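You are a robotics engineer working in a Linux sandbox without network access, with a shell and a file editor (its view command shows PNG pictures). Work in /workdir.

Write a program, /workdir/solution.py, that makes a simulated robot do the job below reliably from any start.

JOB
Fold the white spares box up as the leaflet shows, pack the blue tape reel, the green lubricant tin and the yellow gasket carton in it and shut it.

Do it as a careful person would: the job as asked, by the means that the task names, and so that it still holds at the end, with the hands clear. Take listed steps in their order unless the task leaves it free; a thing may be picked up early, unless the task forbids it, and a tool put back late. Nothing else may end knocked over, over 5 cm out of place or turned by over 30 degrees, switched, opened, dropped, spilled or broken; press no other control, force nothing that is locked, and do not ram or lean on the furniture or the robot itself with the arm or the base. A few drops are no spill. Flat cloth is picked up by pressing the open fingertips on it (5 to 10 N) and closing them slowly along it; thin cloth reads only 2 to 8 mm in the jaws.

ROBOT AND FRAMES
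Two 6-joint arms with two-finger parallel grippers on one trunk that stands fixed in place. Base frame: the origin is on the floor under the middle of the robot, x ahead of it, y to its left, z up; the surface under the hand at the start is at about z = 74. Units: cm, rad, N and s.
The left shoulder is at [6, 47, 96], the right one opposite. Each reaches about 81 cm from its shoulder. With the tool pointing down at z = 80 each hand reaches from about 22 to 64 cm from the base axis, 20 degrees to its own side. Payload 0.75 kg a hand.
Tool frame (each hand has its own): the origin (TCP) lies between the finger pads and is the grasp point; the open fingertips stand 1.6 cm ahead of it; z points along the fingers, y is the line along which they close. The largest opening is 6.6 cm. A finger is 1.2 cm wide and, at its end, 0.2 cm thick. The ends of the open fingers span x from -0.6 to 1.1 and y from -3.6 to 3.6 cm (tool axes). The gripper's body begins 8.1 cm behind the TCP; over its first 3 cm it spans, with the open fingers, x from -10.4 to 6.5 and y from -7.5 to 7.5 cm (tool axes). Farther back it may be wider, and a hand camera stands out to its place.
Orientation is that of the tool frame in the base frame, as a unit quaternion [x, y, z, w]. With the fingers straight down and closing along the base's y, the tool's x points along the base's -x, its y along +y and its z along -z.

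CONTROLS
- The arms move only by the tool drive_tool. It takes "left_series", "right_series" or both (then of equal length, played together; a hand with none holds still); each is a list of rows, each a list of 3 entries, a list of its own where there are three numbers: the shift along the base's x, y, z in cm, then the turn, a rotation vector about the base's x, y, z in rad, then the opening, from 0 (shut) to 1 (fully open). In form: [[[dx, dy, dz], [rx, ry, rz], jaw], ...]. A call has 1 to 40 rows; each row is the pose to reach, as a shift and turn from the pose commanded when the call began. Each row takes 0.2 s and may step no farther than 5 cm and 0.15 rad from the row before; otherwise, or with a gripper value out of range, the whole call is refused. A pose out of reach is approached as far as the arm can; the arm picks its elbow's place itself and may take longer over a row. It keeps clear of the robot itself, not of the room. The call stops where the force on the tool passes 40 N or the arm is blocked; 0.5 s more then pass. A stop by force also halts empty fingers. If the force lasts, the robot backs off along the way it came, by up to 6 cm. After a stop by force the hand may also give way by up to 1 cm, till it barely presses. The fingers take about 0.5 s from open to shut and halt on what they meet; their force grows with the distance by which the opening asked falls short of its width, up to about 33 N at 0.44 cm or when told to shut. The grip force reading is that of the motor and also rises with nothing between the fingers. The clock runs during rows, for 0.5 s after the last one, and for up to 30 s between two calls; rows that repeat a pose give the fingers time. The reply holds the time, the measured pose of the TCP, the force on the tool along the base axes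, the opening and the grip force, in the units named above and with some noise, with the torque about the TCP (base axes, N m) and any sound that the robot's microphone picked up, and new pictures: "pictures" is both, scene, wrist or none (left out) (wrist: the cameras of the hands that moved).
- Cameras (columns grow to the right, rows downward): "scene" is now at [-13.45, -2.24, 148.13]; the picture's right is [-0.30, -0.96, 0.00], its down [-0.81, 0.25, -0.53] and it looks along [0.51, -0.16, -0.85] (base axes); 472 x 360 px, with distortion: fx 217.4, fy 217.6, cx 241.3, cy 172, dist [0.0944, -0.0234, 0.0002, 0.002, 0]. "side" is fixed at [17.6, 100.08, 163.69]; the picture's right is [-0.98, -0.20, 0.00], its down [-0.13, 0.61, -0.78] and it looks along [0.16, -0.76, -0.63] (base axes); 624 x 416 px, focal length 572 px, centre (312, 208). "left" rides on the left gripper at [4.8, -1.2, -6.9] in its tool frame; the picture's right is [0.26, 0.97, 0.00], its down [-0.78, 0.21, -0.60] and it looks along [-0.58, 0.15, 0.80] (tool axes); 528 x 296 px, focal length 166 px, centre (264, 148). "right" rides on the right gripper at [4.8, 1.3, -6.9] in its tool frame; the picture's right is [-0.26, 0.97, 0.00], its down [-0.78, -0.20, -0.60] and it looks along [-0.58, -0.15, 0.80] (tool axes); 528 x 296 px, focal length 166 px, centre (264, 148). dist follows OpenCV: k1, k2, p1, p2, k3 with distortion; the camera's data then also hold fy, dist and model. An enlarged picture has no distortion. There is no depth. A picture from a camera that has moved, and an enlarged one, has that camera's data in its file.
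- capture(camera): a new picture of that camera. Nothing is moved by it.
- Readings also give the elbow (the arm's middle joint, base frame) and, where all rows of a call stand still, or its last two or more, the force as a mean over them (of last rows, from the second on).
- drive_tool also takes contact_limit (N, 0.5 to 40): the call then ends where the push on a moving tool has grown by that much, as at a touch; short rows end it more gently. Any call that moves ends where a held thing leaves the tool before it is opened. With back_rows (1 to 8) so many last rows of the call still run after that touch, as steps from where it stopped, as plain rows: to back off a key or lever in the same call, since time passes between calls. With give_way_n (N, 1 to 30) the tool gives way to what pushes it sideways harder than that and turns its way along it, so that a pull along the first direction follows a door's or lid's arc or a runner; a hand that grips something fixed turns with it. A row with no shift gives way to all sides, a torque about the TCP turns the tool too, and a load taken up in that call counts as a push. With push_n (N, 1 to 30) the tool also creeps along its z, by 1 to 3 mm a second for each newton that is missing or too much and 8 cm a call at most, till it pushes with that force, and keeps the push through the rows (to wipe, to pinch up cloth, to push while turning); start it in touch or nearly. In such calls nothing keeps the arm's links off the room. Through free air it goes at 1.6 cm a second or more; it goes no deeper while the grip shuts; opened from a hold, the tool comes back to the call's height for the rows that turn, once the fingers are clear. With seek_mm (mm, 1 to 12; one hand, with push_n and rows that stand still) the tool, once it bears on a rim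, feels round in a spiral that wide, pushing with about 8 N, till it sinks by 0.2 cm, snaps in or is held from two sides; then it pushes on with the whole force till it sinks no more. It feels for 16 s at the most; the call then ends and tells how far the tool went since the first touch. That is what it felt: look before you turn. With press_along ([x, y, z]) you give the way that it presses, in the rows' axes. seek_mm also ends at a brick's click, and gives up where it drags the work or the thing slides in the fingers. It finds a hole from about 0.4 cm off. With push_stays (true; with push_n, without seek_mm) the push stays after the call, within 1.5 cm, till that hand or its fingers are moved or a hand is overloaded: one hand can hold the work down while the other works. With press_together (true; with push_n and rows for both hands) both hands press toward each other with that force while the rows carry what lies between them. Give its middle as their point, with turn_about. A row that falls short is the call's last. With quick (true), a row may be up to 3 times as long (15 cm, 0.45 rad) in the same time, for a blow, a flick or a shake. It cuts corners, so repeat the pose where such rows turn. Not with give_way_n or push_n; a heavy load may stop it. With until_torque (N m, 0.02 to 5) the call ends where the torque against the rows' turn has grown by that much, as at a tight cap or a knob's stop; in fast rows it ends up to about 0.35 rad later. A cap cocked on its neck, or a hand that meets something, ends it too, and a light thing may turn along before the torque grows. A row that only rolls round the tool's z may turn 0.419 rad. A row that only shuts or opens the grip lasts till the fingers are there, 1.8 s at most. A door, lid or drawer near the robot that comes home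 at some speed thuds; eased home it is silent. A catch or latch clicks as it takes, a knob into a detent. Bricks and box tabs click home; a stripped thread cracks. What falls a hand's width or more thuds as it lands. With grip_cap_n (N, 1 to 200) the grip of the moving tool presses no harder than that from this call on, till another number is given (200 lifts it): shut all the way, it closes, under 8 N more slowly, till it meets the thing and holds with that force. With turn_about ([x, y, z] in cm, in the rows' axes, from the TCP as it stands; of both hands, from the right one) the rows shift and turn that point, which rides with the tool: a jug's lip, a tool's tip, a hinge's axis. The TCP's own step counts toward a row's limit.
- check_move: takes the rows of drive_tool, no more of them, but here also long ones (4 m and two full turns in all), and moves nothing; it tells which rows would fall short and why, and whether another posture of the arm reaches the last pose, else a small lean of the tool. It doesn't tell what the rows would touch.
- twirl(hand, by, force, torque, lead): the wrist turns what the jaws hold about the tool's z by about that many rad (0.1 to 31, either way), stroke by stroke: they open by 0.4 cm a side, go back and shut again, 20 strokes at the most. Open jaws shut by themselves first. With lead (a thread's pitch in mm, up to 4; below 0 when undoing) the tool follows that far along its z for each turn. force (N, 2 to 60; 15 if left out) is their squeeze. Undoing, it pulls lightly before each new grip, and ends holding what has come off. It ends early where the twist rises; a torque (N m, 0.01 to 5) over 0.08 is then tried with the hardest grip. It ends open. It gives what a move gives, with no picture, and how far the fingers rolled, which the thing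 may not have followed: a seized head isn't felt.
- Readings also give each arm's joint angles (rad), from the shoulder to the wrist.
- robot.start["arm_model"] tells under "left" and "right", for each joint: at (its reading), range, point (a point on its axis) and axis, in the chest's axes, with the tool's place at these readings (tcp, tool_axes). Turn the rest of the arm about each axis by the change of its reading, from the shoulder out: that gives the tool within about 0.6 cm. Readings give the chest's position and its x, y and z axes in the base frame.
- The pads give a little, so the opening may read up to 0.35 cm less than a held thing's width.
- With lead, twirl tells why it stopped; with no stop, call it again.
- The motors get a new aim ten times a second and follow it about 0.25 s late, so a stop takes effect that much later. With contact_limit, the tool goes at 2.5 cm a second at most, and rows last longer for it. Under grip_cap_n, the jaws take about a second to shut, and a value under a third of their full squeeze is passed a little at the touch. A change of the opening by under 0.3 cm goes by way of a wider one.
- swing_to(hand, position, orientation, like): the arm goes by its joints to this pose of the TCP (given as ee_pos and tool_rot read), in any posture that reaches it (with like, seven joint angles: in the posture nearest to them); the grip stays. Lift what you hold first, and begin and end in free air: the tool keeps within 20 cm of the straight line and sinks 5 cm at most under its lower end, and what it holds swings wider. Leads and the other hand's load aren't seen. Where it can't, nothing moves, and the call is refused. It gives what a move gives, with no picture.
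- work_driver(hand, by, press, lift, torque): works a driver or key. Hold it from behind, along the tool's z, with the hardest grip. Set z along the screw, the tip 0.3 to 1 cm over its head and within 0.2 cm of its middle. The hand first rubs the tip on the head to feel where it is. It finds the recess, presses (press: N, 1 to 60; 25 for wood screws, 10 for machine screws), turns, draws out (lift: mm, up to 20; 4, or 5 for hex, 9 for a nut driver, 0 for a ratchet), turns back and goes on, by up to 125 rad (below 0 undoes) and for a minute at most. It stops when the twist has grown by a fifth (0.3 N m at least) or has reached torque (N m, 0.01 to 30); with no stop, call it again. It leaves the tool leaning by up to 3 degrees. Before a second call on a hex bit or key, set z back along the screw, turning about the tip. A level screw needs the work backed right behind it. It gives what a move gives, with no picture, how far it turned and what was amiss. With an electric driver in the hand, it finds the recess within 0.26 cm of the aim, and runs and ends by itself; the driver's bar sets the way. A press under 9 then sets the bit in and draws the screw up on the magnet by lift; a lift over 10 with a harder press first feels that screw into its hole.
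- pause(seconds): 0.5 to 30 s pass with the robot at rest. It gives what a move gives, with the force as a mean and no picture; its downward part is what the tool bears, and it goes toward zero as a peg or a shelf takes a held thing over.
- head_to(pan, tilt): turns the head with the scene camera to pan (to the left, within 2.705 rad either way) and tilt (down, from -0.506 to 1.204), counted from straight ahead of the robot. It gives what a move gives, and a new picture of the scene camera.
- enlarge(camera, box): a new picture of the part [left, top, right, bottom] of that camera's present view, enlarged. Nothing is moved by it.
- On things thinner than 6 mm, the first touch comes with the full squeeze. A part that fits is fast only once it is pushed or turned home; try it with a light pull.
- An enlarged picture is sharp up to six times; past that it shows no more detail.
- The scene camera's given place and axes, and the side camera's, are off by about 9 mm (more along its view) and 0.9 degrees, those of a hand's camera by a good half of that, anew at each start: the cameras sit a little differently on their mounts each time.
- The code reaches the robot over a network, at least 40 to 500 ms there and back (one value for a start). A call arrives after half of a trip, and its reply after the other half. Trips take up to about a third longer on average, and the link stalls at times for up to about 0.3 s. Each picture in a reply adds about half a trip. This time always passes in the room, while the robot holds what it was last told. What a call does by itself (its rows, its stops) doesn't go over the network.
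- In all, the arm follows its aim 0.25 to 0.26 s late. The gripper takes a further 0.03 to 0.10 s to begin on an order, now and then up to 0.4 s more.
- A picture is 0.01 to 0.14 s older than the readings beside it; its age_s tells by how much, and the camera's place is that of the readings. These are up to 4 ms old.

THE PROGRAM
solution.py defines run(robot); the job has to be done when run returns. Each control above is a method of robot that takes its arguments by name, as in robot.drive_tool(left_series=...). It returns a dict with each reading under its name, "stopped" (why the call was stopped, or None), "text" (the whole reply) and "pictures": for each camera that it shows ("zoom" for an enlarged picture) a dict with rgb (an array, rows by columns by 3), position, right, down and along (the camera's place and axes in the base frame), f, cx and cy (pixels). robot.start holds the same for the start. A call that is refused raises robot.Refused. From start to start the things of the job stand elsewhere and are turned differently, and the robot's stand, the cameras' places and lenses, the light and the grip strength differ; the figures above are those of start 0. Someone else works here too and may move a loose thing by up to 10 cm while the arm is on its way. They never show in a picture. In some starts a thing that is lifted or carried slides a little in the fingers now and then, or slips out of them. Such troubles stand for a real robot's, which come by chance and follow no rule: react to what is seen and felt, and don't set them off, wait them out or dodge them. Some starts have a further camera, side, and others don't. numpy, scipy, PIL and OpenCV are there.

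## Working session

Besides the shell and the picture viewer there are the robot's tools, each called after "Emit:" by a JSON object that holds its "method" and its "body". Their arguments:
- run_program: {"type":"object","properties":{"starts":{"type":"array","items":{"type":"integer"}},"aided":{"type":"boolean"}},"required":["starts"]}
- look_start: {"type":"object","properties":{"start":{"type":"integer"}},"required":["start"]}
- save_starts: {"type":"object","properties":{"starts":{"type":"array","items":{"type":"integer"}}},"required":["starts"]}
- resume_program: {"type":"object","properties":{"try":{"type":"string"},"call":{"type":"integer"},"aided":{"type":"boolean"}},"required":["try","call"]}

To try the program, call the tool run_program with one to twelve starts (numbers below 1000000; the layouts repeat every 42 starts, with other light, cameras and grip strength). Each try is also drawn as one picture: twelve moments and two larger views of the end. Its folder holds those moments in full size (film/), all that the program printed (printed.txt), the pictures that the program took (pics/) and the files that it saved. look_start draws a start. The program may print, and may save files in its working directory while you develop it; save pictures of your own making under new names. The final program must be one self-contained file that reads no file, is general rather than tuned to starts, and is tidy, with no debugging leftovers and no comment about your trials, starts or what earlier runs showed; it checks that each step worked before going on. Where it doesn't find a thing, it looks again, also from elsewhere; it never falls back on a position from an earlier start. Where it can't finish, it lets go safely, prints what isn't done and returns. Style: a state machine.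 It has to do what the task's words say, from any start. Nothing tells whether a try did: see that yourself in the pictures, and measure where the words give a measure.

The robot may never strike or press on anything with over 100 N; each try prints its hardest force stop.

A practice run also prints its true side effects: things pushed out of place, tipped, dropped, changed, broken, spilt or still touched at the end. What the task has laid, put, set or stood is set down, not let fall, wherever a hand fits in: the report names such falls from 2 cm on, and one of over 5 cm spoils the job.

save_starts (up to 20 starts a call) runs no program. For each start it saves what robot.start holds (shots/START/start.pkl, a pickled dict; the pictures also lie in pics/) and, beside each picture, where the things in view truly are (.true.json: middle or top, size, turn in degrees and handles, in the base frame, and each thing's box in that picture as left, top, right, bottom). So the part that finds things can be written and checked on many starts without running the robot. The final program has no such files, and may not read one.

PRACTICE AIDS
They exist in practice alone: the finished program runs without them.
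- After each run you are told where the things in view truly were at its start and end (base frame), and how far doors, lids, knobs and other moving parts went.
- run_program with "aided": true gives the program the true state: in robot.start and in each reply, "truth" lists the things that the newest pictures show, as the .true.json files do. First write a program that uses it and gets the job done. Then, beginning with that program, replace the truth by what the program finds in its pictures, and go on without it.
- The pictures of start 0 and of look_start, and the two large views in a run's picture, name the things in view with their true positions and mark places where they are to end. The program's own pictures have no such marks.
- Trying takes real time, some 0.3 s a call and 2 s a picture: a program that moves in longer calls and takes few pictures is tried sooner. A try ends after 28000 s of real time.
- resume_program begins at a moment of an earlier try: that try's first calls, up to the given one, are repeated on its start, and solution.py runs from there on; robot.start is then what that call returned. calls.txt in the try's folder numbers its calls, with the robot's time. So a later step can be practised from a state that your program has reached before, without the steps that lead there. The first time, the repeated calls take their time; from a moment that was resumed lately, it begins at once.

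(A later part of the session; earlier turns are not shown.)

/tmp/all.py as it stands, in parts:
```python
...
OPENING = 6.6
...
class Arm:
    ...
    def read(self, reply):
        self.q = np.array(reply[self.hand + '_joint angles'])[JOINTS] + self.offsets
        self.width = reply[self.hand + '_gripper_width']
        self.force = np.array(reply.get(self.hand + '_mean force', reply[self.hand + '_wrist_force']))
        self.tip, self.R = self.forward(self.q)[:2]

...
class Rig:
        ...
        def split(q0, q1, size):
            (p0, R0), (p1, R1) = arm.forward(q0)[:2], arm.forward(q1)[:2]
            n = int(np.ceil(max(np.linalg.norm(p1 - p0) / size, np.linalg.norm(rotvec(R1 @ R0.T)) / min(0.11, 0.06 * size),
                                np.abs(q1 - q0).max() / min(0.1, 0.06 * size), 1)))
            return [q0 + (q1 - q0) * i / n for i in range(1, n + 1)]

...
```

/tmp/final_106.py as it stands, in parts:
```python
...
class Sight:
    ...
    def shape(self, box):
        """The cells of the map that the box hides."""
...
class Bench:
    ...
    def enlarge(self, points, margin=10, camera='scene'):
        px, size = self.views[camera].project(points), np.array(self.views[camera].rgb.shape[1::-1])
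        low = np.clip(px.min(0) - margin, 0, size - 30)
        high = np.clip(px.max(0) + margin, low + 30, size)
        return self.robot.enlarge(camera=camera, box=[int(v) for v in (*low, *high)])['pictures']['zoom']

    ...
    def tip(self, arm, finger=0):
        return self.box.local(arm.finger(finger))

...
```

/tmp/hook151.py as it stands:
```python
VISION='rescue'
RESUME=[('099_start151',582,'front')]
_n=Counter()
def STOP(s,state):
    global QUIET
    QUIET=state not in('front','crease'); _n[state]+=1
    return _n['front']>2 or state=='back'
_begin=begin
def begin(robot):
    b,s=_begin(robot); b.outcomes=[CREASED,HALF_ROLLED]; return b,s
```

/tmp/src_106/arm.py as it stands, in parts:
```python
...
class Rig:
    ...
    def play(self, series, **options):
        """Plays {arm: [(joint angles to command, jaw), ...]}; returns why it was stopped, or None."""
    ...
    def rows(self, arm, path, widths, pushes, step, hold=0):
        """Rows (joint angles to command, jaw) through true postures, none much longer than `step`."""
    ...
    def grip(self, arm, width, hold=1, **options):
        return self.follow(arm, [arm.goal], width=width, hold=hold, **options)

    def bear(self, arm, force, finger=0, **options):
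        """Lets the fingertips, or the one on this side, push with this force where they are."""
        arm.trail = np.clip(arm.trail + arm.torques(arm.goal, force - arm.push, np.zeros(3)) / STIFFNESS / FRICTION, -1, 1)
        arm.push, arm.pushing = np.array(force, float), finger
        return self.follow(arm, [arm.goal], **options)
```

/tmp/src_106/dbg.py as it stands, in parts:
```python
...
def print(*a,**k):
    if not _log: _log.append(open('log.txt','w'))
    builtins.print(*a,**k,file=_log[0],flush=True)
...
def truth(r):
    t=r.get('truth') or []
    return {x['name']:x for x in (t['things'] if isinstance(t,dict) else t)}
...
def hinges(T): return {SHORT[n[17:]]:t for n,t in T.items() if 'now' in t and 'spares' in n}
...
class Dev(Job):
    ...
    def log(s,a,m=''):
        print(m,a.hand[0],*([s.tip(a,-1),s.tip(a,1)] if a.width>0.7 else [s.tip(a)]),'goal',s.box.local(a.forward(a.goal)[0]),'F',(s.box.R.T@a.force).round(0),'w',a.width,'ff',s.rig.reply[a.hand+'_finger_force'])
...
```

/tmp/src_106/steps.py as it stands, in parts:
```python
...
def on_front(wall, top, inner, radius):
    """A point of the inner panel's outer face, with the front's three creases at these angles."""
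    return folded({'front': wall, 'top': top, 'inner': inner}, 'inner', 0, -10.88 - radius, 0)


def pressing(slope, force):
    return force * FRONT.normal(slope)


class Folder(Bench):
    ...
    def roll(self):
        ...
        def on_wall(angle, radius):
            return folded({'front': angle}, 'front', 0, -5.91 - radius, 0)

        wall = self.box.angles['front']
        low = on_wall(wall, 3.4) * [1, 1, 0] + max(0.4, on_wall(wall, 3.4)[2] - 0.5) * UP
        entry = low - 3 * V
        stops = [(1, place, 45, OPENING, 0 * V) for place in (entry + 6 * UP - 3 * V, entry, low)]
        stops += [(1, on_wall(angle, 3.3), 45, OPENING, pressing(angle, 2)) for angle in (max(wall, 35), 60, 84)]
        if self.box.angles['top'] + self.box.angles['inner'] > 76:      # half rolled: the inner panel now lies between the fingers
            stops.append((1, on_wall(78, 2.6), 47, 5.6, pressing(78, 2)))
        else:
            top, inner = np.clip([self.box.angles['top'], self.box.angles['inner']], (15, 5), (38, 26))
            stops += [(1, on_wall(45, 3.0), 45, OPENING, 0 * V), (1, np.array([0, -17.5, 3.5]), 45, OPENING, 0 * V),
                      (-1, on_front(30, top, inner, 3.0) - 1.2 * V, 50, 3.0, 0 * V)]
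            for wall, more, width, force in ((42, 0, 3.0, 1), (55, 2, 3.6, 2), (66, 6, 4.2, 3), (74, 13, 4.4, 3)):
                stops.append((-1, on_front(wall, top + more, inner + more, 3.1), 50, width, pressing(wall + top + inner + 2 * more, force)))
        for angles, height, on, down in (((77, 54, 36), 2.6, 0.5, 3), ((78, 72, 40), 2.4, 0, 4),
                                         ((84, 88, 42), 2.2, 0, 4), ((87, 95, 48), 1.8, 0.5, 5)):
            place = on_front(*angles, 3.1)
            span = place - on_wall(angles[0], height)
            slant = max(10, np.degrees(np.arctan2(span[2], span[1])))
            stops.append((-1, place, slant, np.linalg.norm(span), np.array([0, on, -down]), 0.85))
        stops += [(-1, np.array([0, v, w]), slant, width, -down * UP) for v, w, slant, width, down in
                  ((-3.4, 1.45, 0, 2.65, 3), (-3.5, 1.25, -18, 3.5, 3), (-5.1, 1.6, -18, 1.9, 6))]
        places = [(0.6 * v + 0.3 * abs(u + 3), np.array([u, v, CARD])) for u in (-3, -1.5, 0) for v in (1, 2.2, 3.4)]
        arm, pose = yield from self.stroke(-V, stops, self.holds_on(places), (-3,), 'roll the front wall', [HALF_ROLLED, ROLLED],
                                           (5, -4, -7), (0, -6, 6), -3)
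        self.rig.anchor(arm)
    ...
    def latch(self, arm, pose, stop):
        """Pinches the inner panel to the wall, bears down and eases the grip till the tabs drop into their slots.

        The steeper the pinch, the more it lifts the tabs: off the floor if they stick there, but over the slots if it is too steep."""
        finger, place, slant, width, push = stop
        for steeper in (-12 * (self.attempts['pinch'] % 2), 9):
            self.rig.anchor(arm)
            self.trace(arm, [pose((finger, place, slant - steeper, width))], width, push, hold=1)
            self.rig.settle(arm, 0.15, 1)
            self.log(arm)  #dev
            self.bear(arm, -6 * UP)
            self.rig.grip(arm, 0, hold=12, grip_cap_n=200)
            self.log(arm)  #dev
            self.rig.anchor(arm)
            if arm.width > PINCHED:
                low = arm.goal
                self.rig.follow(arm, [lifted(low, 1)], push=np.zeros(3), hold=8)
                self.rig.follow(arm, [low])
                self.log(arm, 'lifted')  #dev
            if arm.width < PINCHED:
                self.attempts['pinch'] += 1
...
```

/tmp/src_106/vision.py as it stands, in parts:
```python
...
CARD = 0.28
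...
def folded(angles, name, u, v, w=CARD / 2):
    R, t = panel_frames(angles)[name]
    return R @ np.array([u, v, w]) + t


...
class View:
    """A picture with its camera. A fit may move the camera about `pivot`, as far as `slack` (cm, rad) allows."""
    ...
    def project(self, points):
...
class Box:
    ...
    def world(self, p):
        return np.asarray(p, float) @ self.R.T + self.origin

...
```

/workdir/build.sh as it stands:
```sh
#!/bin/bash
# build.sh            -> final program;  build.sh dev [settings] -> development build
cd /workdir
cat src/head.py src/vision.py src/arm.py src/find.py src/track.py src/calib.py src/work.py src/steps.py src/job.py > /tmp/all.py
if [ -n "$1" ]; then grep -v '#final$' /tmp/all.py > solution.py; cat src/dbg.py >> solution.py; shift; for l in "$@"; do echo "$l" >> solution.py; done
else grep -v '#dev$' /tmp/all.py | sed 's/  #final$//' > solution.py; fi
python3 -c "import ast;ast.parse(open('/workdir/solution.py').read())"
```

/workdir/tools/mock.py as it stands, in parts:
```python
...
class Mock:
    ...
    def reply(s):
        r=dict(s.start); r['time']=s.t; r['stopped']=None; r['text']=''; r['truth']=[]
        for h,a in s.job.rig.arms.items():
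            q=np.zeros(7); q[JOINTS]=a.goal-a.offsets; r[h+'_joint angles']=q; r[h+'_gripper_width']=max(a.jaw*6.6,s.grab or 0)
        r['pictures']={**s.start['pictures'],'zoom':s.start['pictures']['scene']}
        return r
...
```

```bash
cd /workdir; grep -v price runs/100_start151/log.txt | grep -v 'held thing left' | cut -c1-200
```

```text
resume ('099_start151', 582, 'front')
   track 11 0 0.8
   see 590 ([34.8, 3.9, 74.1], 3.0, 0) 
   VISION err [ 0.1 -0.1  0.4  0. ] {} 3s
== front call 590 t 1683 real 8 spot [35.   4.2  3.8  0. ]
   pair roll the front wall right [10.8  4.2  5.1  1.8] [-3 -1  6] hold [-1.5   2.2   0.43] [-0.42 -0.52 -0.74] 3.0
[-8.2  2.2] [-3.6  6.9] [-8.3  2.2] [-3. -3.  2.]   see 604 ([34.8, 3.9, 74.1], 3.0, 0) earFR 89 earFL 89 front 52 top 46 inner 66
[-8.1  2.6] [-3.1  7.4] [-7.7  2.7] [ 1. -1. -4.]   see 606 ([34.8, 3.9, 74.1], 3.0, 0) front 56 top 46 inner 66
[-7.7  2.9] [-2.9  7.4] [-7.6  2.7] [-0. -2. -4.]   see 608 ([34.8, 3.9, 74.1], 3.0, 0) front 59 top 46 inner 66
[-6.4  3.4] [-1.8  8.2] [-6.4  3.6] [-3. -7.  1.]   see 610 ([34.8, 3.9, 74.1], 3.0, 0) front 82 top 46 inner 66
[-6.6  2.7] [-2.7  7.1] [-6.5  3. ] [ 1. -1.  2.]   see 612 ([34.8, 3.9, 74.1], 3.0, 0) front 79 top 46 inner 66
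[-3.5  5.7] [-4.1  5.1] [-7.3  2.1] [-2. -3.  2.]   see 614 ([34.8, 3.9, 74.1], 3.0, 0) front 59 top 48 inner 69
[-3.2  4.3] [-3.3  4. ] [-7.   2.1] [-4. -5.  5.]   see 616 ([34.8, 3.9, 74.1], 3.0, 0) earFR 94 earFL 93 front 62 top 29 inner 94
[-3.1  2.9] [-2.9  2.8] [-6.7  2.1] [ -7. -10.   3.]   see 618 ([34.8, 4.0, 74.1], 4.0, 0) front 72 top 5 inner 117
[-3.4  2.1] [-2.9  2.6] [-6.6  2. ] [-12. -14.  13.]   see 620 ([34.8, 4.0, 74.1], 4.0, 0) front 73 top 4 inner 118
 r [-2.43 -6.24  2.33] [-2.35 -2.45  2.44] goal [-3.   -4.73  1.45] F [-1. -4.  7.] w 3.79 ff 32.2
 r [-3.23 -7.17  2.13] [-3.24 -3.51  0.91] goal [-3.   -5.17  1.79] F [-2. -9.  7.] w 3.86 ff 14.4
 r [-3.22 -7.04  1.93] [-3.21 -3.53  0.76] goal [-3.   -5.17  1.79] F [ 3.  2. 10.] w 3.7 ff 30.0
lifted r [-3.5  -6.86  2.03] [-3.52 -3.37  0.85] goal [-3.21 -5.29  1.35] F [ -5. -10.   2.] w 3.69 ff 28.6
 r [-3.12 -6.77  2.77] [-3.16 -3.33  1.21] goal [-3.   -5.07  2.05] F [ -4. -11.   3.] w 3.78 ff 11.6
 r [-3.38 -6.59  2.16] [-3.42 -3.22  0.64] goal [-3.   -5.07  2.05] F [-3. -7.  2.] w 3.7 ff 31.1
lifted r [-2.8  -6.61  3.22] [-2.81 -3.24  1.68] goal [-3.4  -4.91  1.4 ] F [-3. -9.  2.] w 3.7 ff 31.3
 r [-3.8  -6.32  1.82] [-3.83 -2.97  0.41] goal [-2.81 -4.93  2.45] F [ 1. -3. 12.] w 3.63 ff 28.9
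 r [-3.82 -6.36  1.72] [-3.85 -3.    0.3 ] goal [-2.81 -4.93  2.45] F [-1. -7. 13.] w 3.64 ff 13.7
   track 11 0 0.8
   see 645 ([34.5, 5.7, 74.1], 6.0, 0) earFR 89 earFL 89 front 52 top 26 inner 72
   VISION err [ 0.1 -0.1  0.4  0. ] {'inner': -40, 'top': 40, 'earFL': -4, 'front': -4, 'earFR': -5} 3s
== front call 645 t 1791 real 115 spot [34.7  6.   6.2  0. ]
   pair roll the front wall right [8.8 4.1 3.7 2. ] [-3 -1  6] hold [0.   3.4  0.43] [-0.33 -0.42 -0.85] 5.0
[-8.3  2.1] [-3.5  6.7] [-8.2  2. ] [-3. -4.  2.]   see 656 ([34.5, 5.7, 74.1], 6.0, 0) front 52 top 26 inner 72
[-8.2  2.5] [-3.2  7.2] [-7.8  2.5] [ 1.  1. -4.]   see 658 ([34.5, 5.7, 74.1], 6.0, 0) front 53 top 26 inner 72
[-7.7  2.9] [-3.   7.3] [-7.7  2.7] [-1. -2. -4.]   see 660 ([34.5, 5.7, 74.1], 6.0, 0) front 58 top 26 inner 72
[-6.4  3.4] [-1.8  8.1] [-6.5  3.5] [-4. -6.  1.]   see 662 ([34.5, 5.7, 74.2], 6.0, 0) front 80 top 26 inner 72
[-6.6  2.7] [-2.7  7.2] [-6.5  3.1] [ 2. -0.  2.]   see 664 ([34.5, 5.7, 74.1], 6.0, 0) front 80 top 26 inner 72
[-3.5  5.7] [-4.2  4.9] [-7.4  1.9] [-2. -4.  3.]   see 666 ([34.5, 5.7, 74.1], 6.0, 0) front 60 top 33 inner 85
[-3.2  4.3] [-3.5  3.7] [-7.1  1.8] [-7. -9.  2.]   see 668 ([34.5, 5.8, 74.1], 6.0, 0) front 58 top 20 inner 103
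[-3.1  2.9] [-2.7  2.9] [-6.4  2.2] [-11. -13.   2.]   see 670 ([34.5, 5.8, 74.3], 6.0, 1) front 73 top 4 inner 119
[-3.4  2.1] [-2.8  2.6] [-6.4  2. ] [-15. -17.  10.]   see 672 ([34.6, 6.0, 74.1], 7.0, 0) front 74 top 1 inner 122
 r [-2.03 -6.44  2.47] [-1.92 -2.65  2.59] goal [-3.   -4.73  1.45] F [-1. -4.  6.] w 3.8 ff 32.9
 r [-3.44 -7.    2.05] [-3.47 -3.39  0.85] goal [-3.   -5.17  1.79] F [-1. -2.  1.] w 3.81 ff 14.4
 r [-3.5  -6.76  1.85] [-3.52 -3.26  0.74] goal [-3.   -5.17  1.79] F [ 0. -2.  5.] w 3.67 ff 30.7
lifted r [-3.45 -6.73  2.16] [-3.48 -3.22  1.02] goal [-3.51 -5.01  1.29] F [-3. -4.  2.] w 3.69 ff 30.5
 r [-3.07 -6.75  2.59] [-3.13 -3.29  1.22] goal [-3.01 -5.08  2.05] F [ 3.  5. -3.] w 3.72 ff 11.3
 r [-3.43 -6.5   2.36] [-3.5  -3.08  1.05] goal [-3.01 -5.08  2.05] F [-2. -6.  0.] w 3.67 ff 31.4
lifted r [-2.92 -6.61  3.25] [-2.94 -3.2   1.91] goal [-3.47 -4.79  1.7 ] F [ -5. -10.   1.] w 3.66 ff 30.1
 r [-4.02 -6.37  1.55] [-4.05 -3.05  0.35] goal [-2.93 -4.9   2.58] F [-1. -5. 10.] w 3.53 ff 26.7
 r [-4.03 -6.36  1.55] [-4.07 -3.04  0.34] goal [-2.93 -4.9   2.58] F [-1. -7. 11.] w 3.53 ff 13.7
   track 11 0 0.8
   see 698 ([34.3, 7.4, 74.1], 8.0, 0) front 52 top 23 inner 73
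   VISION err [ 0.1 -0.1  0.5  0. ] {'inner': -42, 'top': 42, 'earFL': -3, 'front': -5, 'earFR': -5} 3s
== front call 698 t 1903 real 223 spot [34.5  7.7  8.   0. ]
```

```bash
cd /workdir; python3 - <<'E'
import glob,re
for f in sorted(glob.glob('runs/0[89][0-9]_start*/log.txt')):
    if f<'runs/085': continue
    L=open(f).read().split('\n'); out=[]; cur=None
    for l in L:
        if 'pair roll the front' in l: cur={'w':[], 'c':0}
        elif cur is not None:
            m=re.search(r' w ([\d.]+) ff',l)
            if m: cur['w'].append(m[1])
            if 'click' in l: cur['c']+=l.count('click')
            if 'Could not' in l: cur['x']=1
            if l.startswith('   see'): cur['s']=' '.join(re.findall(r'(?:front|top|inner) -?\d+',l))
            if l.startswith('=='):
                out.append(f"[{'X ' if 'x' in cur else ''}w{cur['w'][-1] if cur['w'] else ''} c{cur['c']} {cur.get('s','').replace('front ','f').replace('top ','t').replace('inner ','i')}]"); cur=None
    if out: print(f[5:-8],*out)
E
```

```text
091_start11 [w1.49 c2 f89 t79 i100]
091_start16 [w1.38 c2 f89 t80 i99]
091_start2 [w0.94 c0 f52 t42 i68]
091_start20 [w1.44 c2 f89 t79 i100]
091_start3 [w1.49 c2 f89 t79 i100]
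091_start4 [w1.37 c2 f89 t80 i99]
091_start6 [X w c0 f54 t35 i10] [w1.4 c2 f89 t79 i100]
091_start9 [w0.94 c0 f52 t32 i72]
092_start14 [w0.81 c0 f52 t2 i43] [w3.45 c0 f53 t1 i83] [X w c0 f53 t0 i83] [X w c0 f42 t2 i83] [w2.5 c0 f53 t13 i84] [w2.11 c0 f53 t17 i84] [X w c0 f53 t18 i84] [w3.57 c0 f53 t18 i84] [X w c0 f46 t18 i84] [w0.74 c0 f53 t14 i45] [w0.73 c0 f53 t14 i43] [w1.52 c0 f53 t32 i70] [X w c0 f53 t32 i70]
092_start15 [w1.41 c2 f89 t80 i99]
092_start18 [w1.41 c2 f89 t79 i100]
092_start19 [w1.33 c2 f89 t79 i100]
092_start21 [w1.44 c2 f89 t80 i99]
092_start22 [w1.5 c2 f89 t79 i100]
092_start24 [w1.36 c2 f89 t79 i100]
092_start6 [w1.46 c2 f89 t79 i100]
092_start7 [w1.43 c2 f89 t79 i100]
092_start9 [w1.35 c2 f89 t81 i98]
093_start13 [w1.42 c2 f89 t79 i100]
094_start13 [w1.49 c2 f89 t79 i99]
094_start14 [w1.39 c2 f89 t79 i100]
094_start17 [w1.49 c0 f52 t46 i64] [w1.44 c0 f52 t46 i66] [w1.5 c0 f52 t46 i66] [w1.55 c0 f90 t71 i108]
094_start25 [w1.37 c2 f89 t80 i99]
094_start26 [w3.11 c0 f52 t58 i36] [X w c0 f44 t57 i36] [X w c0 f52 t57 i36] [X w c0 f44 t57 i36] [X w c0 f44 t57 i36] [X w c0 f53 t58 i36] [X w c0 f53 t58 i36] [X w c0 f46 t57 i36] [X w c0 f53 t57 i36] [w1.39 c2 f89 t80 i99]
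094_start28 [w1.48 c2 f89 t80 i98]
094_start29 [w1.42 c2 f89 t79 i99]
094_start30 [w1.46 c2 f89 t79 i100]
094_start32 [w1.4 c0 f52 t50 i65] [w1.34 c0 f90 t75 i104]
094_start33 [w1.45 c2 f89 t79 i100]
094_start35 [w1.58 c2 f89 t80 i99]
094_start6 [w1.4 c2 f89 t79 i100]
095_start0 [w1.48 c2 f89 t79 i100]
095_start1 [w3.53 c0 f51 t57 i29] [w1.49 c2 f89 t80 i99]
095_start10 [w1.58 c2 f89 t79 i100]
095_start12 [w3.35 c0 f50 t57 i28] [w1.34 c2 f89 t79 i100]
095_start36 [w1.52 c2 f89 t81 i98]
095_start37 [w1.38 c2 f89 t79 i100]
095_start38 [w3.51 c0 f52 t57 i26] [w1.4 c2 f89 t79 i100]
095_start40 [w3.54 c0 f50 t57 i25] [w1.41 c2 f89 t80 i99]
095_start41 [w3.63 c0 f52 t58 i26] [w2.67 c0 f52 t58 i45] [w1.24 c0 f52 t33 i39] [X w c0 f41 t45 i50] [w1.47 c0 f52 t45 i63] [w1.5 c0 f52 t45 i65] [w3.75 c0 f52 t39 i65] [w1.45 c0 f52 t45 i65] [w1.43 c0 f90 t72 i107]
095_start5 [w2.55 c0 f52 t57 i44] [X w c0 f52 t46 i53] [w1.49 c0 f89 t79 i100]
095_start8 [w2.79 c0 f52 t58 i32] [w1.75 c0 f52 t44 i32] [w1.42 c2 f89 t80 i99]
096_start44 [w1.84 c0 f90 t79 i100]
096_start45 [w1.57 c2 f89 t80 i99]
096_start46 [w1.67 c2 f89 t79 i100]
096_start5 [w1.28 c2 f89 t79 i100]
096_start51 [w1.43 c2 f89 t79 i100]
096_start53 [w1.41 c2 f89 t80 i99]
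096_start58 [w1.58 c0 f52 t45 i32] [w0.93 c0 f90 t77 i102]
096_start65 [w1.37 c2 f89 t80 i99]
096_start69 [w1.47 c2 f89 t79 i100]
096_start73 [w1.41 c2 f89 t79 i100]
096_start76 [w1.47 c2 f89 t80 i99]
096_start8 [w1.6 c2 f89 t81 i98]
099_start151 [w1.47 c2 f89 t79 i100]
```

```bash
cd /workdir; python3 - <<'E'
import re
s=open('src/steps.py').read()
old=s[s.index("        if self.box.angles['top'] + self.box.angles['inner'] > 76:"):s.index("            span = place - on_wall(angles[0], height)")]
new='''        if self.box.angles['top'] + self.box.angles['inner'] > 76:      # half rolled: the outer finger has to keep the wall up
            stops.append((1, on_wall(84, 2.7), 47, 5.8, pressing(84, 3)))
            arc = [((85, 48, 36, 2.6), 2.7, 3.5, 1), ((86, 62, 42, 2.6), 2.5, 3.5, 3), ((87, 82, 44, 2.9), 2.2, 2.5, 4)]
        else:
            top, inner = np.clip([self.box.angles['top'], self.box.angles['inner']], (15, 5), (38, 26))
            stops += [(1, on_wall(45, 3.0), 45, OPENING, 0 * V), (1, np.array([0, -17.5, 3.5]), 45, OPENING, 0 * V),
                      (-1, on_front(30, top, inner, 3.0) - 1.2 * V, 50, 3.0, 0 * V)]
            for wall, more, width, force in ((42, 0, 3.0, 1), (55, 2, 3.6, 2), (66, 6, 4.2, 3), (74, 13, 4.4, 3)):
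                stops.append((-1, on_front(wall, top + more, inner + more, 3.1), 50, width, pressing(wall + top + inner + 2 * more, force)))
            arc = [((77, 54, 36, 3.1), 2.6, 0.5, 3), ((78, 72, 40, 3.1), 2.4, 0, 4), ((84, 88, 42, 3.1), 2.2, 0, 4)]
        for angles, height, on, down in arc + [((87, 95, 48, 3.1), 1.8, 0.5, 5)]:
            place = on_front(*angles)
'''
open('src/steps.py','w').write(s.replace(old,new))
E
./build.sh dev "$(cat /tmp/hook151.py)"
```

```text
(no output)
```

Emit:
{"method": "resume_program", "body": {"try": "098_start151", "call": 688, "aided": true}}

```text
start 151: the program ran to its end; ended at 1872 s after 106 calls; force stops 0; side effects: none; picture: runs/101_start151/film.png
truly, at the start (base frame, cm): white spares box middle [36.2, 18.1, 74.1], turned -112.0 degrees; blue tape reel middle [44.2, -8.9, 74.8], turned -171.0 degrees; white spares box inside top [36.3, 18.1, 74.3], turned -112.0 degrees; green lubricant tin middle [33.4, -4.2, 74.9], turned -162.0 degrees; yellow gasket carton middle [55.0, -3.4, 74.9], turned 163.0 degrees; white spares box front wall middle [28.7, 21.1, 74.1], turned to -0.0 degrees (shut 90.0, open 0.0); white spares box right side middle [32.0, 7.6, 74.1], turned to 0.0 degrees (shut 90.0, open 0.0); white spares box wall top middle [26.3, 22.0, 74.1], turned to -0.0 degrees (shut 90.0, open 0.0); white spares box right front ear middle [24.3, 10.7, 74.1], turned to -0.0 degrees (shut 90.0, open 0.0); white spares box inner wall middle [24.1, 22.9, 74.1], turned to -0.0 degrees (shut 90.0, open 0.0); white spares box back wall middle [43.7, 15.2, 74.1], turned to -0.0 degrees (shut 90.0, open 0.0); white spares box right back ear middle [39.5, 4.7, 74.1], turned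 to 0.0 degrees (shut 90.0, open 0.0); black diffuser middle [32.3, -24.2, 75.2], turned -90.0 degrees; white spares box left side middle [40.3, 28.7, 74.1], turned to 0.0 degrees (shut 90.0, open 0.0); white spares box left front ear middle [32.6, 31.7, 74.1], turned to -0.0 degrees (shut 90.0, open 0.0); black diffuser middle [41.1, -24.2, 75.2], turned -90.0 degrees
truly, at the end (base frame, cm): white spares box middle [34.8, 8.2, 74.2], turned 4.0 degrees; blue tape reel middle [54.4, -17.7, 74.8], turned 176.0 degrees; white spares box inside top [34.8, 8.4, 74.3], turned 4.0 degrees; green lubricant tin middle [34.7, -40.2, 74.9], turned -164.0 degrees; yellow gasket carton middle [61.5, -40.7, 74.9], turned 72.0 degrees; clamp bridge middle [30.3, 45.0, 74.7], turned 0.0 degrees; clamp bridge middle [35.8, 45.0, 74.7], turned 0.0 degrees; cream impeller middle [32.3, -33.0, 75.0], turned -90.0 degrees; white spares box lid flap middle [33.1, 30.9, 74.2], turned to 0.2 degrees (shut 90.0, open 0.0); black diffuser middle [32.3, -24.2, 75.2], turned -90.0 degrees; black thumb knob middle [42.8, 41.8, 74.9], turned -90.0 degrees; cream impeller middle [41.1, -33.0, 75.0], turned -73.0 degrees; black diffuser middle [41.1, -24.2, 75.2], turned -90.0 degrees; black thumb knob middle [42.8, 48.2, 74.9], turned -90.0 degrees; white spares box lid middle [33.6, 23.8, 74.2], turned to -0.0 degrees (shut 90.0, open 0.0); blue valve cap middle [50.0, 41.8, 75.7], turned -90.0 degrees
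truly, parts that move: white spares box front wall turns from 90 (shut) to 0 (open) degrees: -0 at the start, -0 to 90.7 on the way, 51.8 at the end; white spares box right side turns from 90 (shut) to 0 (open) degrees: 0 at the start, 0 to 91.7 on the way, 91.2 at the end; white spares box wall top turns from 90 (shut) to 0 (open) degrees: -0 at the start, -2 to 69.4 on the way, 13 at the end; white spares box right front ear turns from 90 (shut) to 0 (open) degrees: -0 at the start, -0 to 94 on the way, 89.6 at the end; white spares box inner wall turns from 90 (shut) to 0 (open) degrees: -0 at the start, -0 to 112.8 on the way, 41.4 at the end; white spares box back wall turns from 90 (shut) to 0 (open) degrees: -0 at the start, -1.8 to 1 on the way, -0 at the end; white spares box right back ear turns from 90 (shut) to 0 (open) degrees: 0 at the start, 0 to 85.1 on the way, 85 at the end; white spares box left side turns from 90 (shut) to 0 (open) degrees: 0 at the start, 0 to 91.7 on the way, 86.9 at the end
front real 143
```

```bash
cd /workdir; grep -v price $(ls -d runs/*_start151 | tail -1)/log.txt | grep -v 'held thing left' | cut -c1-200
```

```text
resume ('099_start151', 582, 'front')
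   track 11 0 0.82
   see 590 ([34.8, 3.9, 74.1], 3.0, 0) 
   VISION err [ 0.1 -0.1  0.3  0. ] {} 3s
== front call 590 t 1683 real 7 spot [35.   4.2  3.8  0. ]
   pair roll the front wall right [10.8  4.1  5.1  1.8] [-3 -1  6] hold [-1.5   2.2   0.43] [-0.42 -0.52 -0.74] 3.0
[-8.2  2.2] [-3.5  6.8] [-8.2  2.1] [-3. -4.  1.]   see 600 ([34.9, 3.5, 74.1], 4.0, 0) earFR 89 earFL 89 front 52 top 46 inner 66
[-8.1  2.6] [-3.2  7.2] [-7.9  2.5] [-0. -1. -5.]   see 602 ([34.9, 3.5, 74.1], 4.0, 0) front 59 top 46 inner 66
[-7.7  2.9] [-2.9  7.5] [-7.6  2.9] [ 1. -1. -4.]   see 604 ([34.9, 3.5, 74.1], 4.0, 0) front 69 top 46 inner 66
[-6.4  3.4] [-1.9  8.3] [-6.6  3.6] [-4. -7.  2.]   see 606 ([34.9, 3.5, 74.1], 4.0, 0) front 87 top 46 inner 66
[-6.3  2.8] [-2.4  7.4] [-6.3  3.1] [-0. -6.  5.]   see 608 ([34.9, 3.6, 74.1], 4.0, 0) earFR 94 earFL 94 front 91 top 46 inner 66
[-3.3  5.5] [-3.3  5.1] [-6.3  2.4] [-2. -8.  3.]   see 610 ([34.9, 3.6, 74.1], 4.0, 0) front 91 top 45 inner 66
[-3.1  4.5] [-3.3  3.7] [-6.5  1.9] [ -4. -10.  -1.]   see 612 ([34.9, 3.6, 74.1], 4.0, 0) front 86 top 49 inner 72
[-3.   3.1] [-3.2  2.6] [-6.4  1.8] [-2. -6.  1.]   see 615 ([34.9, 3.7, 74.2], 4.0, 1) earFR 90 earFL 90 front 83 top 57 inner 82
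[-3.4  2.1] [-3.7  2.3] [-6.4  1.9] [-4. -7.  1.]   see 617 ([35.3, 4.1, 74.1], 6.0, 0) front 85 top 58 inner 86
 r [-2.63 -6.15  1.93] [-2.62 -3.49  1.96] goal [-3.   -4.73  1.45] F [-2. -6.  4.] w 2.66 ff 0.9
 r [-3.09 -6.78  2.24] [-3.09 -3.4   1.15] goal [-3.   -5.17  1.79] F [-3. -9.  2.] w 3.55 ff 2.4
 r [-3.25 -5.39  1.72] [-3.25 -4.06  1.31] goal [-3.   -5.17  1.79] F [ 0. -1.  5.] w 1.4 ff 28.8
 r [-3.46 -5.23  1.57] [-3.45 -3.92  1.18] goal [-3.25 -4.73  1.52] F [ 3.  3. 13.] w 1.37 ff 28.6
 r [-3.48 -5.22  1.57] [-3.47 -3.83  1.16] goal [-3.25 -4.73  1.52] F [ 0. -3. 13.] w 1.45 ff 14.4
 r [-3.51 -5.26  1.52] [-3.49 -3.9   1.12] goal [-3.25 -4.73  1.52] F [ 2.  1. 13.] w 1.41 ff 10.2
 r [-3.51 -5.28  1.52] [-3.49 -3.88  1.11] goal [-3.25 -4.73  1.52] F [ 3.  2. 12.] w 1.45 ff 7.3
   track 11 0 0.82
   see 636 ([35.2, 5.2, 74.2], 4.0, 0) front 52 top 46 inner 67
   VISION err [ 0.2 -0.   0.3  0. ] {'inner': -32, 'top': 32, 'earFL': -5, 'earFR': -5} 2s
== front call 636 t 1774 real 78 spot [35.4  5.6  4.9  0. ]
   pair roll the front wall right [10.8  4.1  5.1  1.8] [-3 -1  6] hold [-1.5   2.2   0.43] [-0.42 -0.52 -0.74] 3.0
[-8.2  2.2] [-3.5  6.8] [-8.2  2.1] [-2. -3.  2.]   see 652 ([35.2, 5.2, 74.1], 5.0, 0) front 52 top 46 inner 67
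[-8.1  2.6] [-3.2  7.3] [-7.9  2.6] [-1. -1. -4.]   see 654 ([35.2, 5.2, 74.1], 5.0, 0) front 54 top 46 inner 67
[-7.7  2.9] [-3.   7.5] [-7.6  2.8] [ 2. -1. -5.]   see 656 ([35.2, 5.2, 74.1], 5.0, 0) front 61 top 46 inner 67
[-6.4  3.4] [-1.8  8.1] [-6.4  3.4] [-4. -7.  1.]   see 658 ([35.2, 5.2, 74.1], 5.0, 0) front 84 top 46 inner 67
[-6.3  2.8] [-2.   7.7] [-6.   3.4] [-1. -5.  5.]   see 660 ([35.2, 5.2, 74.1], 5.0, 0) earFR 93 earFL 93 front 91 top 45 inner 67
[-3.3  5.5] [-3.4  5. ] [-6.4  2.3] [-4. -7.  3.]   see 662 ([35.2, 5.2, 74.1], 5.0, 0) front 80 top 45 inner 67
[-3.1  4.5] [-3.2  3.9] [-6.4  2.1] [-3. -8.  2.]   see 664 ([35.2, 5.2, 74.1], 5.0, 0) front 80 top 50 inner 72
[-3.   3.1] [-3.   2.9] [-6.1  2.1] [-5. -9.  2.]   see 666 ([35.2, 5.2, 74.1], 5.0, 0) front 89 top 54 inner 79
[-3.4  2.1] [-3.6  2.5] [-6.2  2. ] [-5. -6.  4.]   see 668 ([35.2, 5.2, 74.1], 5.0, 0) earFR 89 earFL 89 front 85 top 57 inner 86
 r [-2.43 -6.59  1.67] [-2.39 -3.59  1.69] goal [-3.   -4.73  1.45] F [-3. -6.  2.] w 3.0 ff 0.2
 r [-3.23 -7.16  1.32] [-3.24 -3.7   0.92] goal [-3.   -5.24  1.43] F [-2. -3.  0.] w 3.48 ff 0.0
 r [-3.36 -4.89  1.6 ] goal [-3.   -5.24  1.43] F [-0. -0.  9.] w 0.33 ff 33.0
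 r [-3.39 -4.86  1.54] goal [-3.36 -4.89  1.6 ] F [-2. -3. 23.] w 0.32 ff 33.4
 r [-3.39 -4.86  1.54] goal [-3.36 -4.89  1.6 ] F [-1. -2. 23.] w 0.35 ff 14.6
 r [-3.34 -4.87  1.54] goal [-3.36 -4.89  1.6 ] F [-1. -2. 22.] w 0.4 ff 10.6
 r [-3.38 -4.88  1.45] goal [-3.36 -4.89  1.6 ] F [-2. -4. 21.] w 0.46 ff 8.3
   track 11 0 0.82
   see 688 ([34.8, 8.2, 74.2], 4.0, 0) sideL 87 front 52 top 13 inner 41
   VISION err [ 0.1 -0.1  0.2  0. ] {'inner': -8, 'top': 9} 2s
== front call 688 t 1870 real 143 spot [35.   8.5  4.8  0. ]
```

```bash
cd /workdir; cat > /tmp/hooktab.py <<'E'
def tab(s):
    T=truth(s.robot.enlarge(camera='side' if 'side' in s.cams else 'scene',box=s._bx())); h={k:x['now'] for k,x in hinges(T).items()}; s.now.update(h)
    a={k:s.now.get(k,0) for k in ('front','top','inner')}
    return f"f{a['front']:.1f} t{a['top']:.1f} i{a['inner']:.1f} {''.join(k[0] for k in a if k not in h)} e{s.now.get('earFL',0):.0f},{s.now.get('earFR',0):.0f} edge {folded(a,'inner',0,-14.92,CARD/2)[1:]}"
def _bx(s,at=(0,-5,3),rad=12):
    cam='side' if 'side' in s.cams else 'scene'
    v=View({**s.cams[cam],'rgb':np.zeros(s.cams[cam]['rgb'].shape[:2]+(3,),np.uint8)}) if cam=='side' else s.views['scene']
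    P=s.box.world(at); q=v.project(P); w=v.f[0]*rad/((P-v.eye)@v.R[:,2]); H,W=v.rgb.shape[:2]; h=w*H/W
    x=np.clip(q[0],w,W-w); y=np.clip(q[1],h,H-h)
    return [int(x-w),int(y-h),int(x+w),int(y+h)]
Dev._bx=_bx
def _lg(s,a,m=''):
    print(m,a.hand[0],s.tip(a,-1)[1:],s.tip(a,1)[1:],'F',(s.box.R.T@a.force).round(0)[1:],'w',a.width,'ff',s.rig.reply[a.hand+'_finger_force'],tab(s) if TAB else '')
Dev.log=_lg; TAB=True
E
sed -i "s/QUIET=state not in('front','crease'); //" /tmp/hook151.py
./build.sh dev "$(cat /tmp/hook151.py /tmp/hooktab.py)"; grep -n "def folded" -A8 src/vision.py; grep -n "'inner'\|'top'\|'front'\|SLOT\|^CARD" src/vision.py | head; python3 - <<'E'
import importlib.util,numpy as np
sp=importlib.util.spec_from_file_location('s','/tmp/final_106.py'); m=importlib.util.module_from_spec(sp); sp.loader.exec_module(m)
for a in ((89.4,79.3,99.6),(90,71,108),(90,90,90),(90,69,113)): print(a,m.folded(dict(zip(('front','top','inner'),a)),'inner',0,-14.92,m.CARD/2).round(2))
E
```

```text
57:def folded(angles, name, u, v, w=CARD / 2):
58-    R, t = panel_frames(angles)[name]
59-    return R @ np.array([u, v, w]) + t
60-
61-
62-def _half_planes(name):
63-    poly = cv2.convexHull(np.array(PANELS[name][3], np.float32))[:, 0].astype(float)
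64-    d = np.roll(poly, -1, 0) - poly
65-    normal = np.c_[d[:, 1], -d[:, 0]] / np.linalg.norm(d, axis=1)[:, None]
3:CARD = 0.28
27:    'front': ('base', (0, -5.91), (-1, 0), both([(9.3, -10.22), (9.3, -5.91)])),
28:    'top': ('front', (0, -10.22), (-1, 0), both([(8.9, -10.88), (8.9, -10.22)])),
29:    'inner': ('top', (0, -10.88), (-1, 0), both([(8.7, -14.92), (8.9, -10.88)])),
83:                if name == 'inner' and p[1] < -14.9 and 3.1 < abs(p[0]) < 6.9:
(89.4, 79.3, 99.6) [ 0.   -5.19  0.54]
(90, 71, 108) [ 0.   -5.22  0.63]
(90, 90, 90) [ 0.   -5.25  0.41]
(90, 69, 113) [ 0.   -5.43  0.65]
```

Emit:
{"method": "resume_program", "body": {"try": "098_start151", "call": 688, "aided": true}}

```text
start 151: the program ran to its end; ended at 1888 s after 102 calls; force stops 0; side effects: none; picture: runs/102_start151/film.png
truly, at the start (base frame, cm): white spares box middle [36.2, 18.1, 74.1], turned -112.0 degrees; blue tape reel middle [44.2, -8.9, 74.8], turned -171.0 degrees; white spares box inside top [36.3, 18.1, 74.3], turned -112.0 degrees; green lubricant tin middle [33.4, -4.2, 74.9], turned -162.0 degrees; yellow gasket carton middle [55.0, -3.4, 74.9], turned 163.0 degrees; white spares box front wall middle [28.7, 21.1, 74.1], turned to -0.0 degrees (shut 90.0, open 0.0); white spares box right side middle [32.0, 7.6, 74.1], turned to 0.0 degrees (shut 90.0, open 0.0); white spares box wall top middle [26.3, 22.0, 74.1], turned to -0.0 degrees (shut 90.0, open 0.0); white spares box right front ear middle [24.3, 10.7, 74.1], turned to -0.0 degrees (shut 90.0, open 0.0); white spares box inner wall middle [24.1, 22.9, 74.1], turned to -0.0 degrees (shut 90.0, open 0.0); white spares box back wall middle [43.7, 15.2, 74.1],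 turned to -0.0 degrees (shut 90.0, open 0.0); white spares box right back ear middle [39.5, 4.7, 74.1], turned to 0.0 degrees (shut 90.0, open 0.0); black diffuser middle [32.3, -24.2, 75.2], turned -90.0 degrees; white spares box left side middle [40.3, 28.7, 74.1], turned to 0.0 degrees (shut 90.0, open 0.0); white spares box left front ear middle [32.6, 31.7, 74.1], turned to -0.0 degrees (shut 90.0, open 0.0); black diffuser middle [41.1, -24.2, 75.2], turned -90.0 degrees
truly, at the end (base frame, cm): white spares box middle [32.3, 6.8, 74.1], turned 6.0 degrees; blue tape reel middle [54.4, -17.7, 74.8], turned 176.0 degrees; white spares box inside top [32.3, 7.0, 74.3], turned 6.0 degrees; green lubricant tin middle [34.7, -40.2, 74.9], turned -164.0 degrees; yellow gasket carton middle [61.5, -40.7, 74.9], turned 72.0 degrees; clamp bridge middle [30.3, 45.0, 74.7], turned 0.0 degrees; clamp bridge middle [35.8, 45.0, 74.7], turned 0.0 degrees; cream impeller middle [32.3, -33.0, 75.0], turned -90.0 degrees; black diffuser middle [32.3, -24.2, 75.2], turned -90.0 degrees; black thumb knob middle [42.8, 41.8, 74.9], turned -90.0 degrees; white spares box lid flap middle [30.0, 29.4, 74.2], turned to 0.0 degrees (shut 90.0, open 0.0); cream impeller middle [41.1, -33.0, 75.0], turned -73.0 degrees; black diffuser middle [41.1, -24.2, 75.2], turned -90.0 degrees; black thumb knob middle [42.8, 48.2, 74.9], turned -90.0 degrees; blue valve cap middle [50.0, 41.8, 75.7], turned -90.0 degrees; white spares box lid middle [30.7, 22.4, 74.2], turned to -0.2 degrees (shut 90.0, open 0.0)
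truly, parts that move: white spares box front wall turns from 90 (shut) to 0 (open) degrees: -0 at the start, -0 to 90.6 on the way, 52.1 at the end; white spares box right side turns from 90 (shut) to 0 (open) degrees: 0 at the start, 0 to 91.7 on the way, 91.6 at the end; white spares box wall top turns from 90 (shut) to 0 (open) degrees: -0 at the start, -0 to 61.8 on the way, 36.9 at the end; white spares box right front ear turns from 90 (shut) to 0 (open) degrees: -0 at the start, -0 to 92.4 on the way, 89.3 at the end; white spares box inner wall turns from 90 (shut) to 0 (open) degrees: -0 at the start, -0 to 123.8 on the way, 72 at the end; white spares box back wall turns from 90 (shut) to 0 (open) degrees: -0 at the start, -0.8 to 5.4 on the way, 0.2 at the end; white spares box right back ear turns from 90 (shut) to 0 (open) degrees: 0 at the start, 0 to 85.1 on the way, 85.1 at the end; white spares box left side turns from 90 (shut) to 0 (open) degrees: 0 at the start, 0 to 91.7 on the way, 91.7 at the end
front real 222
```

```bash
cd /workdir; grep -v price $(ls -d runs/*_start151 | tail -1)/log.txt | grep -v 'held thing left' | cut -c1-200 | grep -v '^\[-[0-9]'
```

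```text
resume ('099_start151', 582, 'front')
   track 11 0 0.82
   see 590 ([34.8, 3.9, 74.1], 3.0, 0) 
   VISION err [ 0.1 -0.1  0.3  0. ] {} 3s
== front call 590 t 1683 real 9 spot [35.   4.2  3.8  0. ]
   pair roll the front wall right [10.8  4.1  5.1  1.8] [-3 -1  6] hold [-1.5   2.2   0.43] [-0.42 -0.52 -0.74] 3.0
 r [-6.83  2.32] [-3.26  1.17] F [-9.  1.] w 3.75 ff 8.4 f85.1 t50.6 i94.0  e89,89 edge [-3.19  1.81]
 r [-5.22  1.77] [-4.12  1.43] F [-5.  6.] w 1.15 ff 31.5 f90.6 t59.8 i119.6  e90,90 edge [-5.29  0.74]
 r [-5.07  1.29] [-3.89  0.95] F [ 4. 11.] w 1.23 ff 33.1 f90.6 t60.3 i119.1  e90,90 edge [-5.29  0.73]
 r [-5.23  0.95] [-3.91  0.57] F [3. 7.] w 1.38 ff 14.6 f90.6 t60.6 i118.8  e90,90 edge [-5.29  0.73]
   track 11 0 0.8
   see 632 ([33.9, 5.1, 74.2], 5.0, 0) earFR 89 earFL 89 front 52 top 45 inner 68
   VISION err [ 0.1 -0.   0.3  0. ] {'inner': -23, 'top': 24, 'earFL': -5, 'earFR': -5} 2s
== front call 632 t 1770 real 104 spot [34.1  5.5  4.9  0. ]
   pair roll the front wall right [8.7 4.1 3.7 2. ] [-3 -1  6] hold [0.   3.4  0.43] [-0.32 -0.42 -0.85] 5.0
 r [-7.    1.56] [-3.46  1.19] F [-8.  1.] w 3.56 ff 1.6 f82.6 t47.4 i89.7  e89,89 edge [-2.93  2.34]
 r [-6.25  1.01] [-3.86  0.78] F [-4.  2.] w 2.4 ff 32.5 f88.0 t26.1 i123.2  e90,90 edge [-3.61  1.65]
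lifted r [-5.96  1.92] [-3.54  1.7 ] F [-3.  2.] w 2.43 ff 31.1 f88.2 t26.0 i123.8  e90,90 edge [-3.63  1.62]
 r [-6.79  2.62] [-3.34  1.18] F [-11.   2.] w 3.74 ff 8.7 f82.9 t32.8 i103.8  e89,89 edge [-3.04  2.44]
 r [-6.53  2.23] [-3.22  0.87] F [-10.   3.] w 3.58 ff 30.6 f83.8 t24.7 i112.4  e89,89 edge [-3.11  2.41]
lifted r [-6.49  3.04] [-3.2   1.65] F [-11.   3.] w 3.57 ff 30.0 f83.3 t22.1 i113.4  e89,89 edge [-3.09  2.53]
 r [-6.19  1.52] [-3.23  0.39] F [ 2. 10.] w 3.16 ff 32.1 f87.2 t20.5 i123.6  e90,90 edge [-3.39  1.92]
 r [-6.15  1.5 ] [-3.19  0.38] F [ 4. 11.] w 3.17 ff 14.4 f87.1 t21.7 i122.7  e90,90 edge [-3.4   1.91]
   track 11 0 0.8
   see 684 ([32.3, 6.8, 74.1], 6.0, 0) front 52 top 37 inner 72
   VISION err [ 0.1 -0.1  0.3  0. ] {'inner': -28, 'top': 29, 'earFL': -5, 'earFR': -5} 3s
== front call 684 t 1886 real 222 spot [32.5  7.1  6.   0. ]
```

```bash
cd /workdir; python3 - <<'E'
s=open('src/arm.py').read()
s=s.replace('''    def bear(self, arm, force, finger=0, **options):
        """Lets the f''','''    def creep(self, arm, width, count, **options):
        """Opens or shuts the grip evenly over so many rows."""
        return self.play({arm: [(arm.sent, w / OPENING) for w in np.linspace(arm.width, width, count)]}, **options)

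    def bear(self, arm, force, finger=0, **options):
        """Lets the f''')
open('src/arm.py','w').write(s)
s=open('src/steps.py').read()
s=s.replace('''            self.rig.grip(arm, 0, hold=12, grip_cap_n=200)
''','''            self.rig.creep(arm, 2.2, 12, grip_cap_n=200)
            self.log(arm)  #dev
            self.rig.creep(arm, 0.8, 36)
            self.log(arm)  #dev
            self.rig.grip(arm, 0, hold=6)
''')
s=s.replace("for steeper in (-12 * (self.attempts['pinch'] % 2), 9):","for steeper in (0, 9):")
open('src/steps.py','w').write(s)
E
sed -i "s/'w',a.width,'ff'/'t',round(s.rig.reply['time']),'w',a.width,'ff'/" /tmp/hooktab.py
./build.sh dev "$(cat /tmp/hook151.py /tmp/hooktab.py)"
```

```text
(no output)
```

Emit:
{"method": "resume_program", "body": {"try": "098_start151", "call": 688, "aided": true}}

```text
start 151: the program ran to its end; ended at 1890 s after 98 calls; force stops 0; side effects: none; picture: runs/103_start151/film.png
truly, at the start (base frame, cm): white spares box middle [36.2, 18.1, 74.1], turned -112.0 degrees; blue tape reel middle [44.2, -8.9, 74.8], turned -171.0 degrees; white spares box inside top [36.3, 18.1, 74.3], turned -112.0 degrees; green lubricant tin middle [33.4, -4.2, 74.9], turned -162.0 degrees; yellow gasket carton middle [55.0, -3.4, 74.9], turned 163.0 degrees; white spares box front wall middle [28.7, 21.1, 74.1], turned to -0.0 degrees (shut 90.0, open 0.0); white spares box right side middle [32.0, 7.6, 74.1], turned to 0.0 degrees (shut 90.0, open 0.0); white spares box wall top middle [26.3, 22.0, 74.1], turned to -0.0 degrees (shut 90.0, open 0.0); white spares box right front ear middle [24.3, 10.7, 74.1], turned to -0.0 degrees (shut 90.0, open 0.0); white spares box inner wall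 middle [24.1, 22.9, 74.1], turned to -0.0 degrees (shut 90.0, open 0.0); white spares box back wall middle [43.7, 15.2, 74.1], turned to -0.0 degrees (shut 90.0, open 0.0); white spares box right back ear middle [39.5, 4.7, 74.1], turned to 0.0 degrees (shut 90.0, open 0.0); black diffuser middle [32.3, -24.2, 75.2], turned -90.0 degrees; white spares box left side middle [40.3, 28.7, 74.1], turned to 0.0 degrees (shut 90.0, open 0.0); white spares box left front ear middle [32.6, 31.7, 74.1], turned to -0.0 degrees (shut 90.0, open 0.0); black diffuser middle [41.1, -24.2, 75.2], turned -90.0 degrees
truly, at the end (base frame, cm): white spares box middle [32.7, 6.1, 74.2], turned 5.0 degrees; blue tape reel middle [54.4, -17.7, 74.8], turned 176.0 degrees; white spares box inside top [32.7, 6.3, 74.3], turned 5.0 degrees; green lubricant tin middle [34.7, -40.2, 74.9], turned -164.0 degrees; yellow gasket carton middle [61.5, -40.7, 74.9], turned 72.0 degrees; clamp bridge middle [30.3, 45.0, 74.7], turned 0.0 degrees; clamp bridge middle [35.8, 45.0, 74.7], turned 0.0 degrees; cream impeller middle [32.3, -33.0, 75.0], turned -90.0 degrees; black diffuser middle [32.3, -24.2, 75.2], turned -90.0 degrees; black thumb knob middle [42.8, 41.8, 74.9], turned -90.0 degrees; cream impeller middle [41.1, -33.0, 75.0], turned -73.0 degrees; white spares box lid flap middle [30.8, 28.8, 74.1], turned to 0.0 degrees (shut 90.0, open 0.0); black diffuser middle [41.1, -24.2, 75.2], turned -90.0 degrees; black thumb knob middle [42.8, 48.2, 74.9], turned -90.0 degrees; blue valve cap middle [50.0, 41.8, 75.7], turned -90.0 degrees; white spares box lid middle [31.4, 21.7, 74.2], turned to -0.0 degrees (shut 90.0, open 0.0)
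truly, parts that move: white spares box front wall turns from 90 (shut) to 0 (open) degrees: -0 at the start, -0 to 90.7 on the way, 52.2 at the end; white spares box right side turns from 90 (shut) to 0 (open) degrees: 0 at the start, 0 to 91.7 on the way, 91 at the end; white spares box wall top turns from 90 (shut) to 0 (open) degrees: -0 at the start, -0 to 67.7 on the way, 45.5 at the end; white spares box right front ear turns from 90 (shut) to 0 (open) degrees: -0 at the start, -0 to 92.7 on the way, 89.1 at the end; white spares box inner wall turns from 90 (shut) to 0 (open) degrees: -0 at the start, -0 to 114.3 on the way, 67.8 at the end; white spares box back wall turns from 90 (shut) to 0 (open) degrees: -0 at the start, -0 to 5.7 on the way, 0 at the end; white spares box right back ear turns from 90 (shut) to 0 (open) degrees: 0 at the start, 0 to 85.1 on the way, 85.1 at the end; white spares box left side turns from 90 (shut) to 0 (open) degrees: 0 at the start, 0 to 91.7 on the way, 91.1 at the end
front real 176
```

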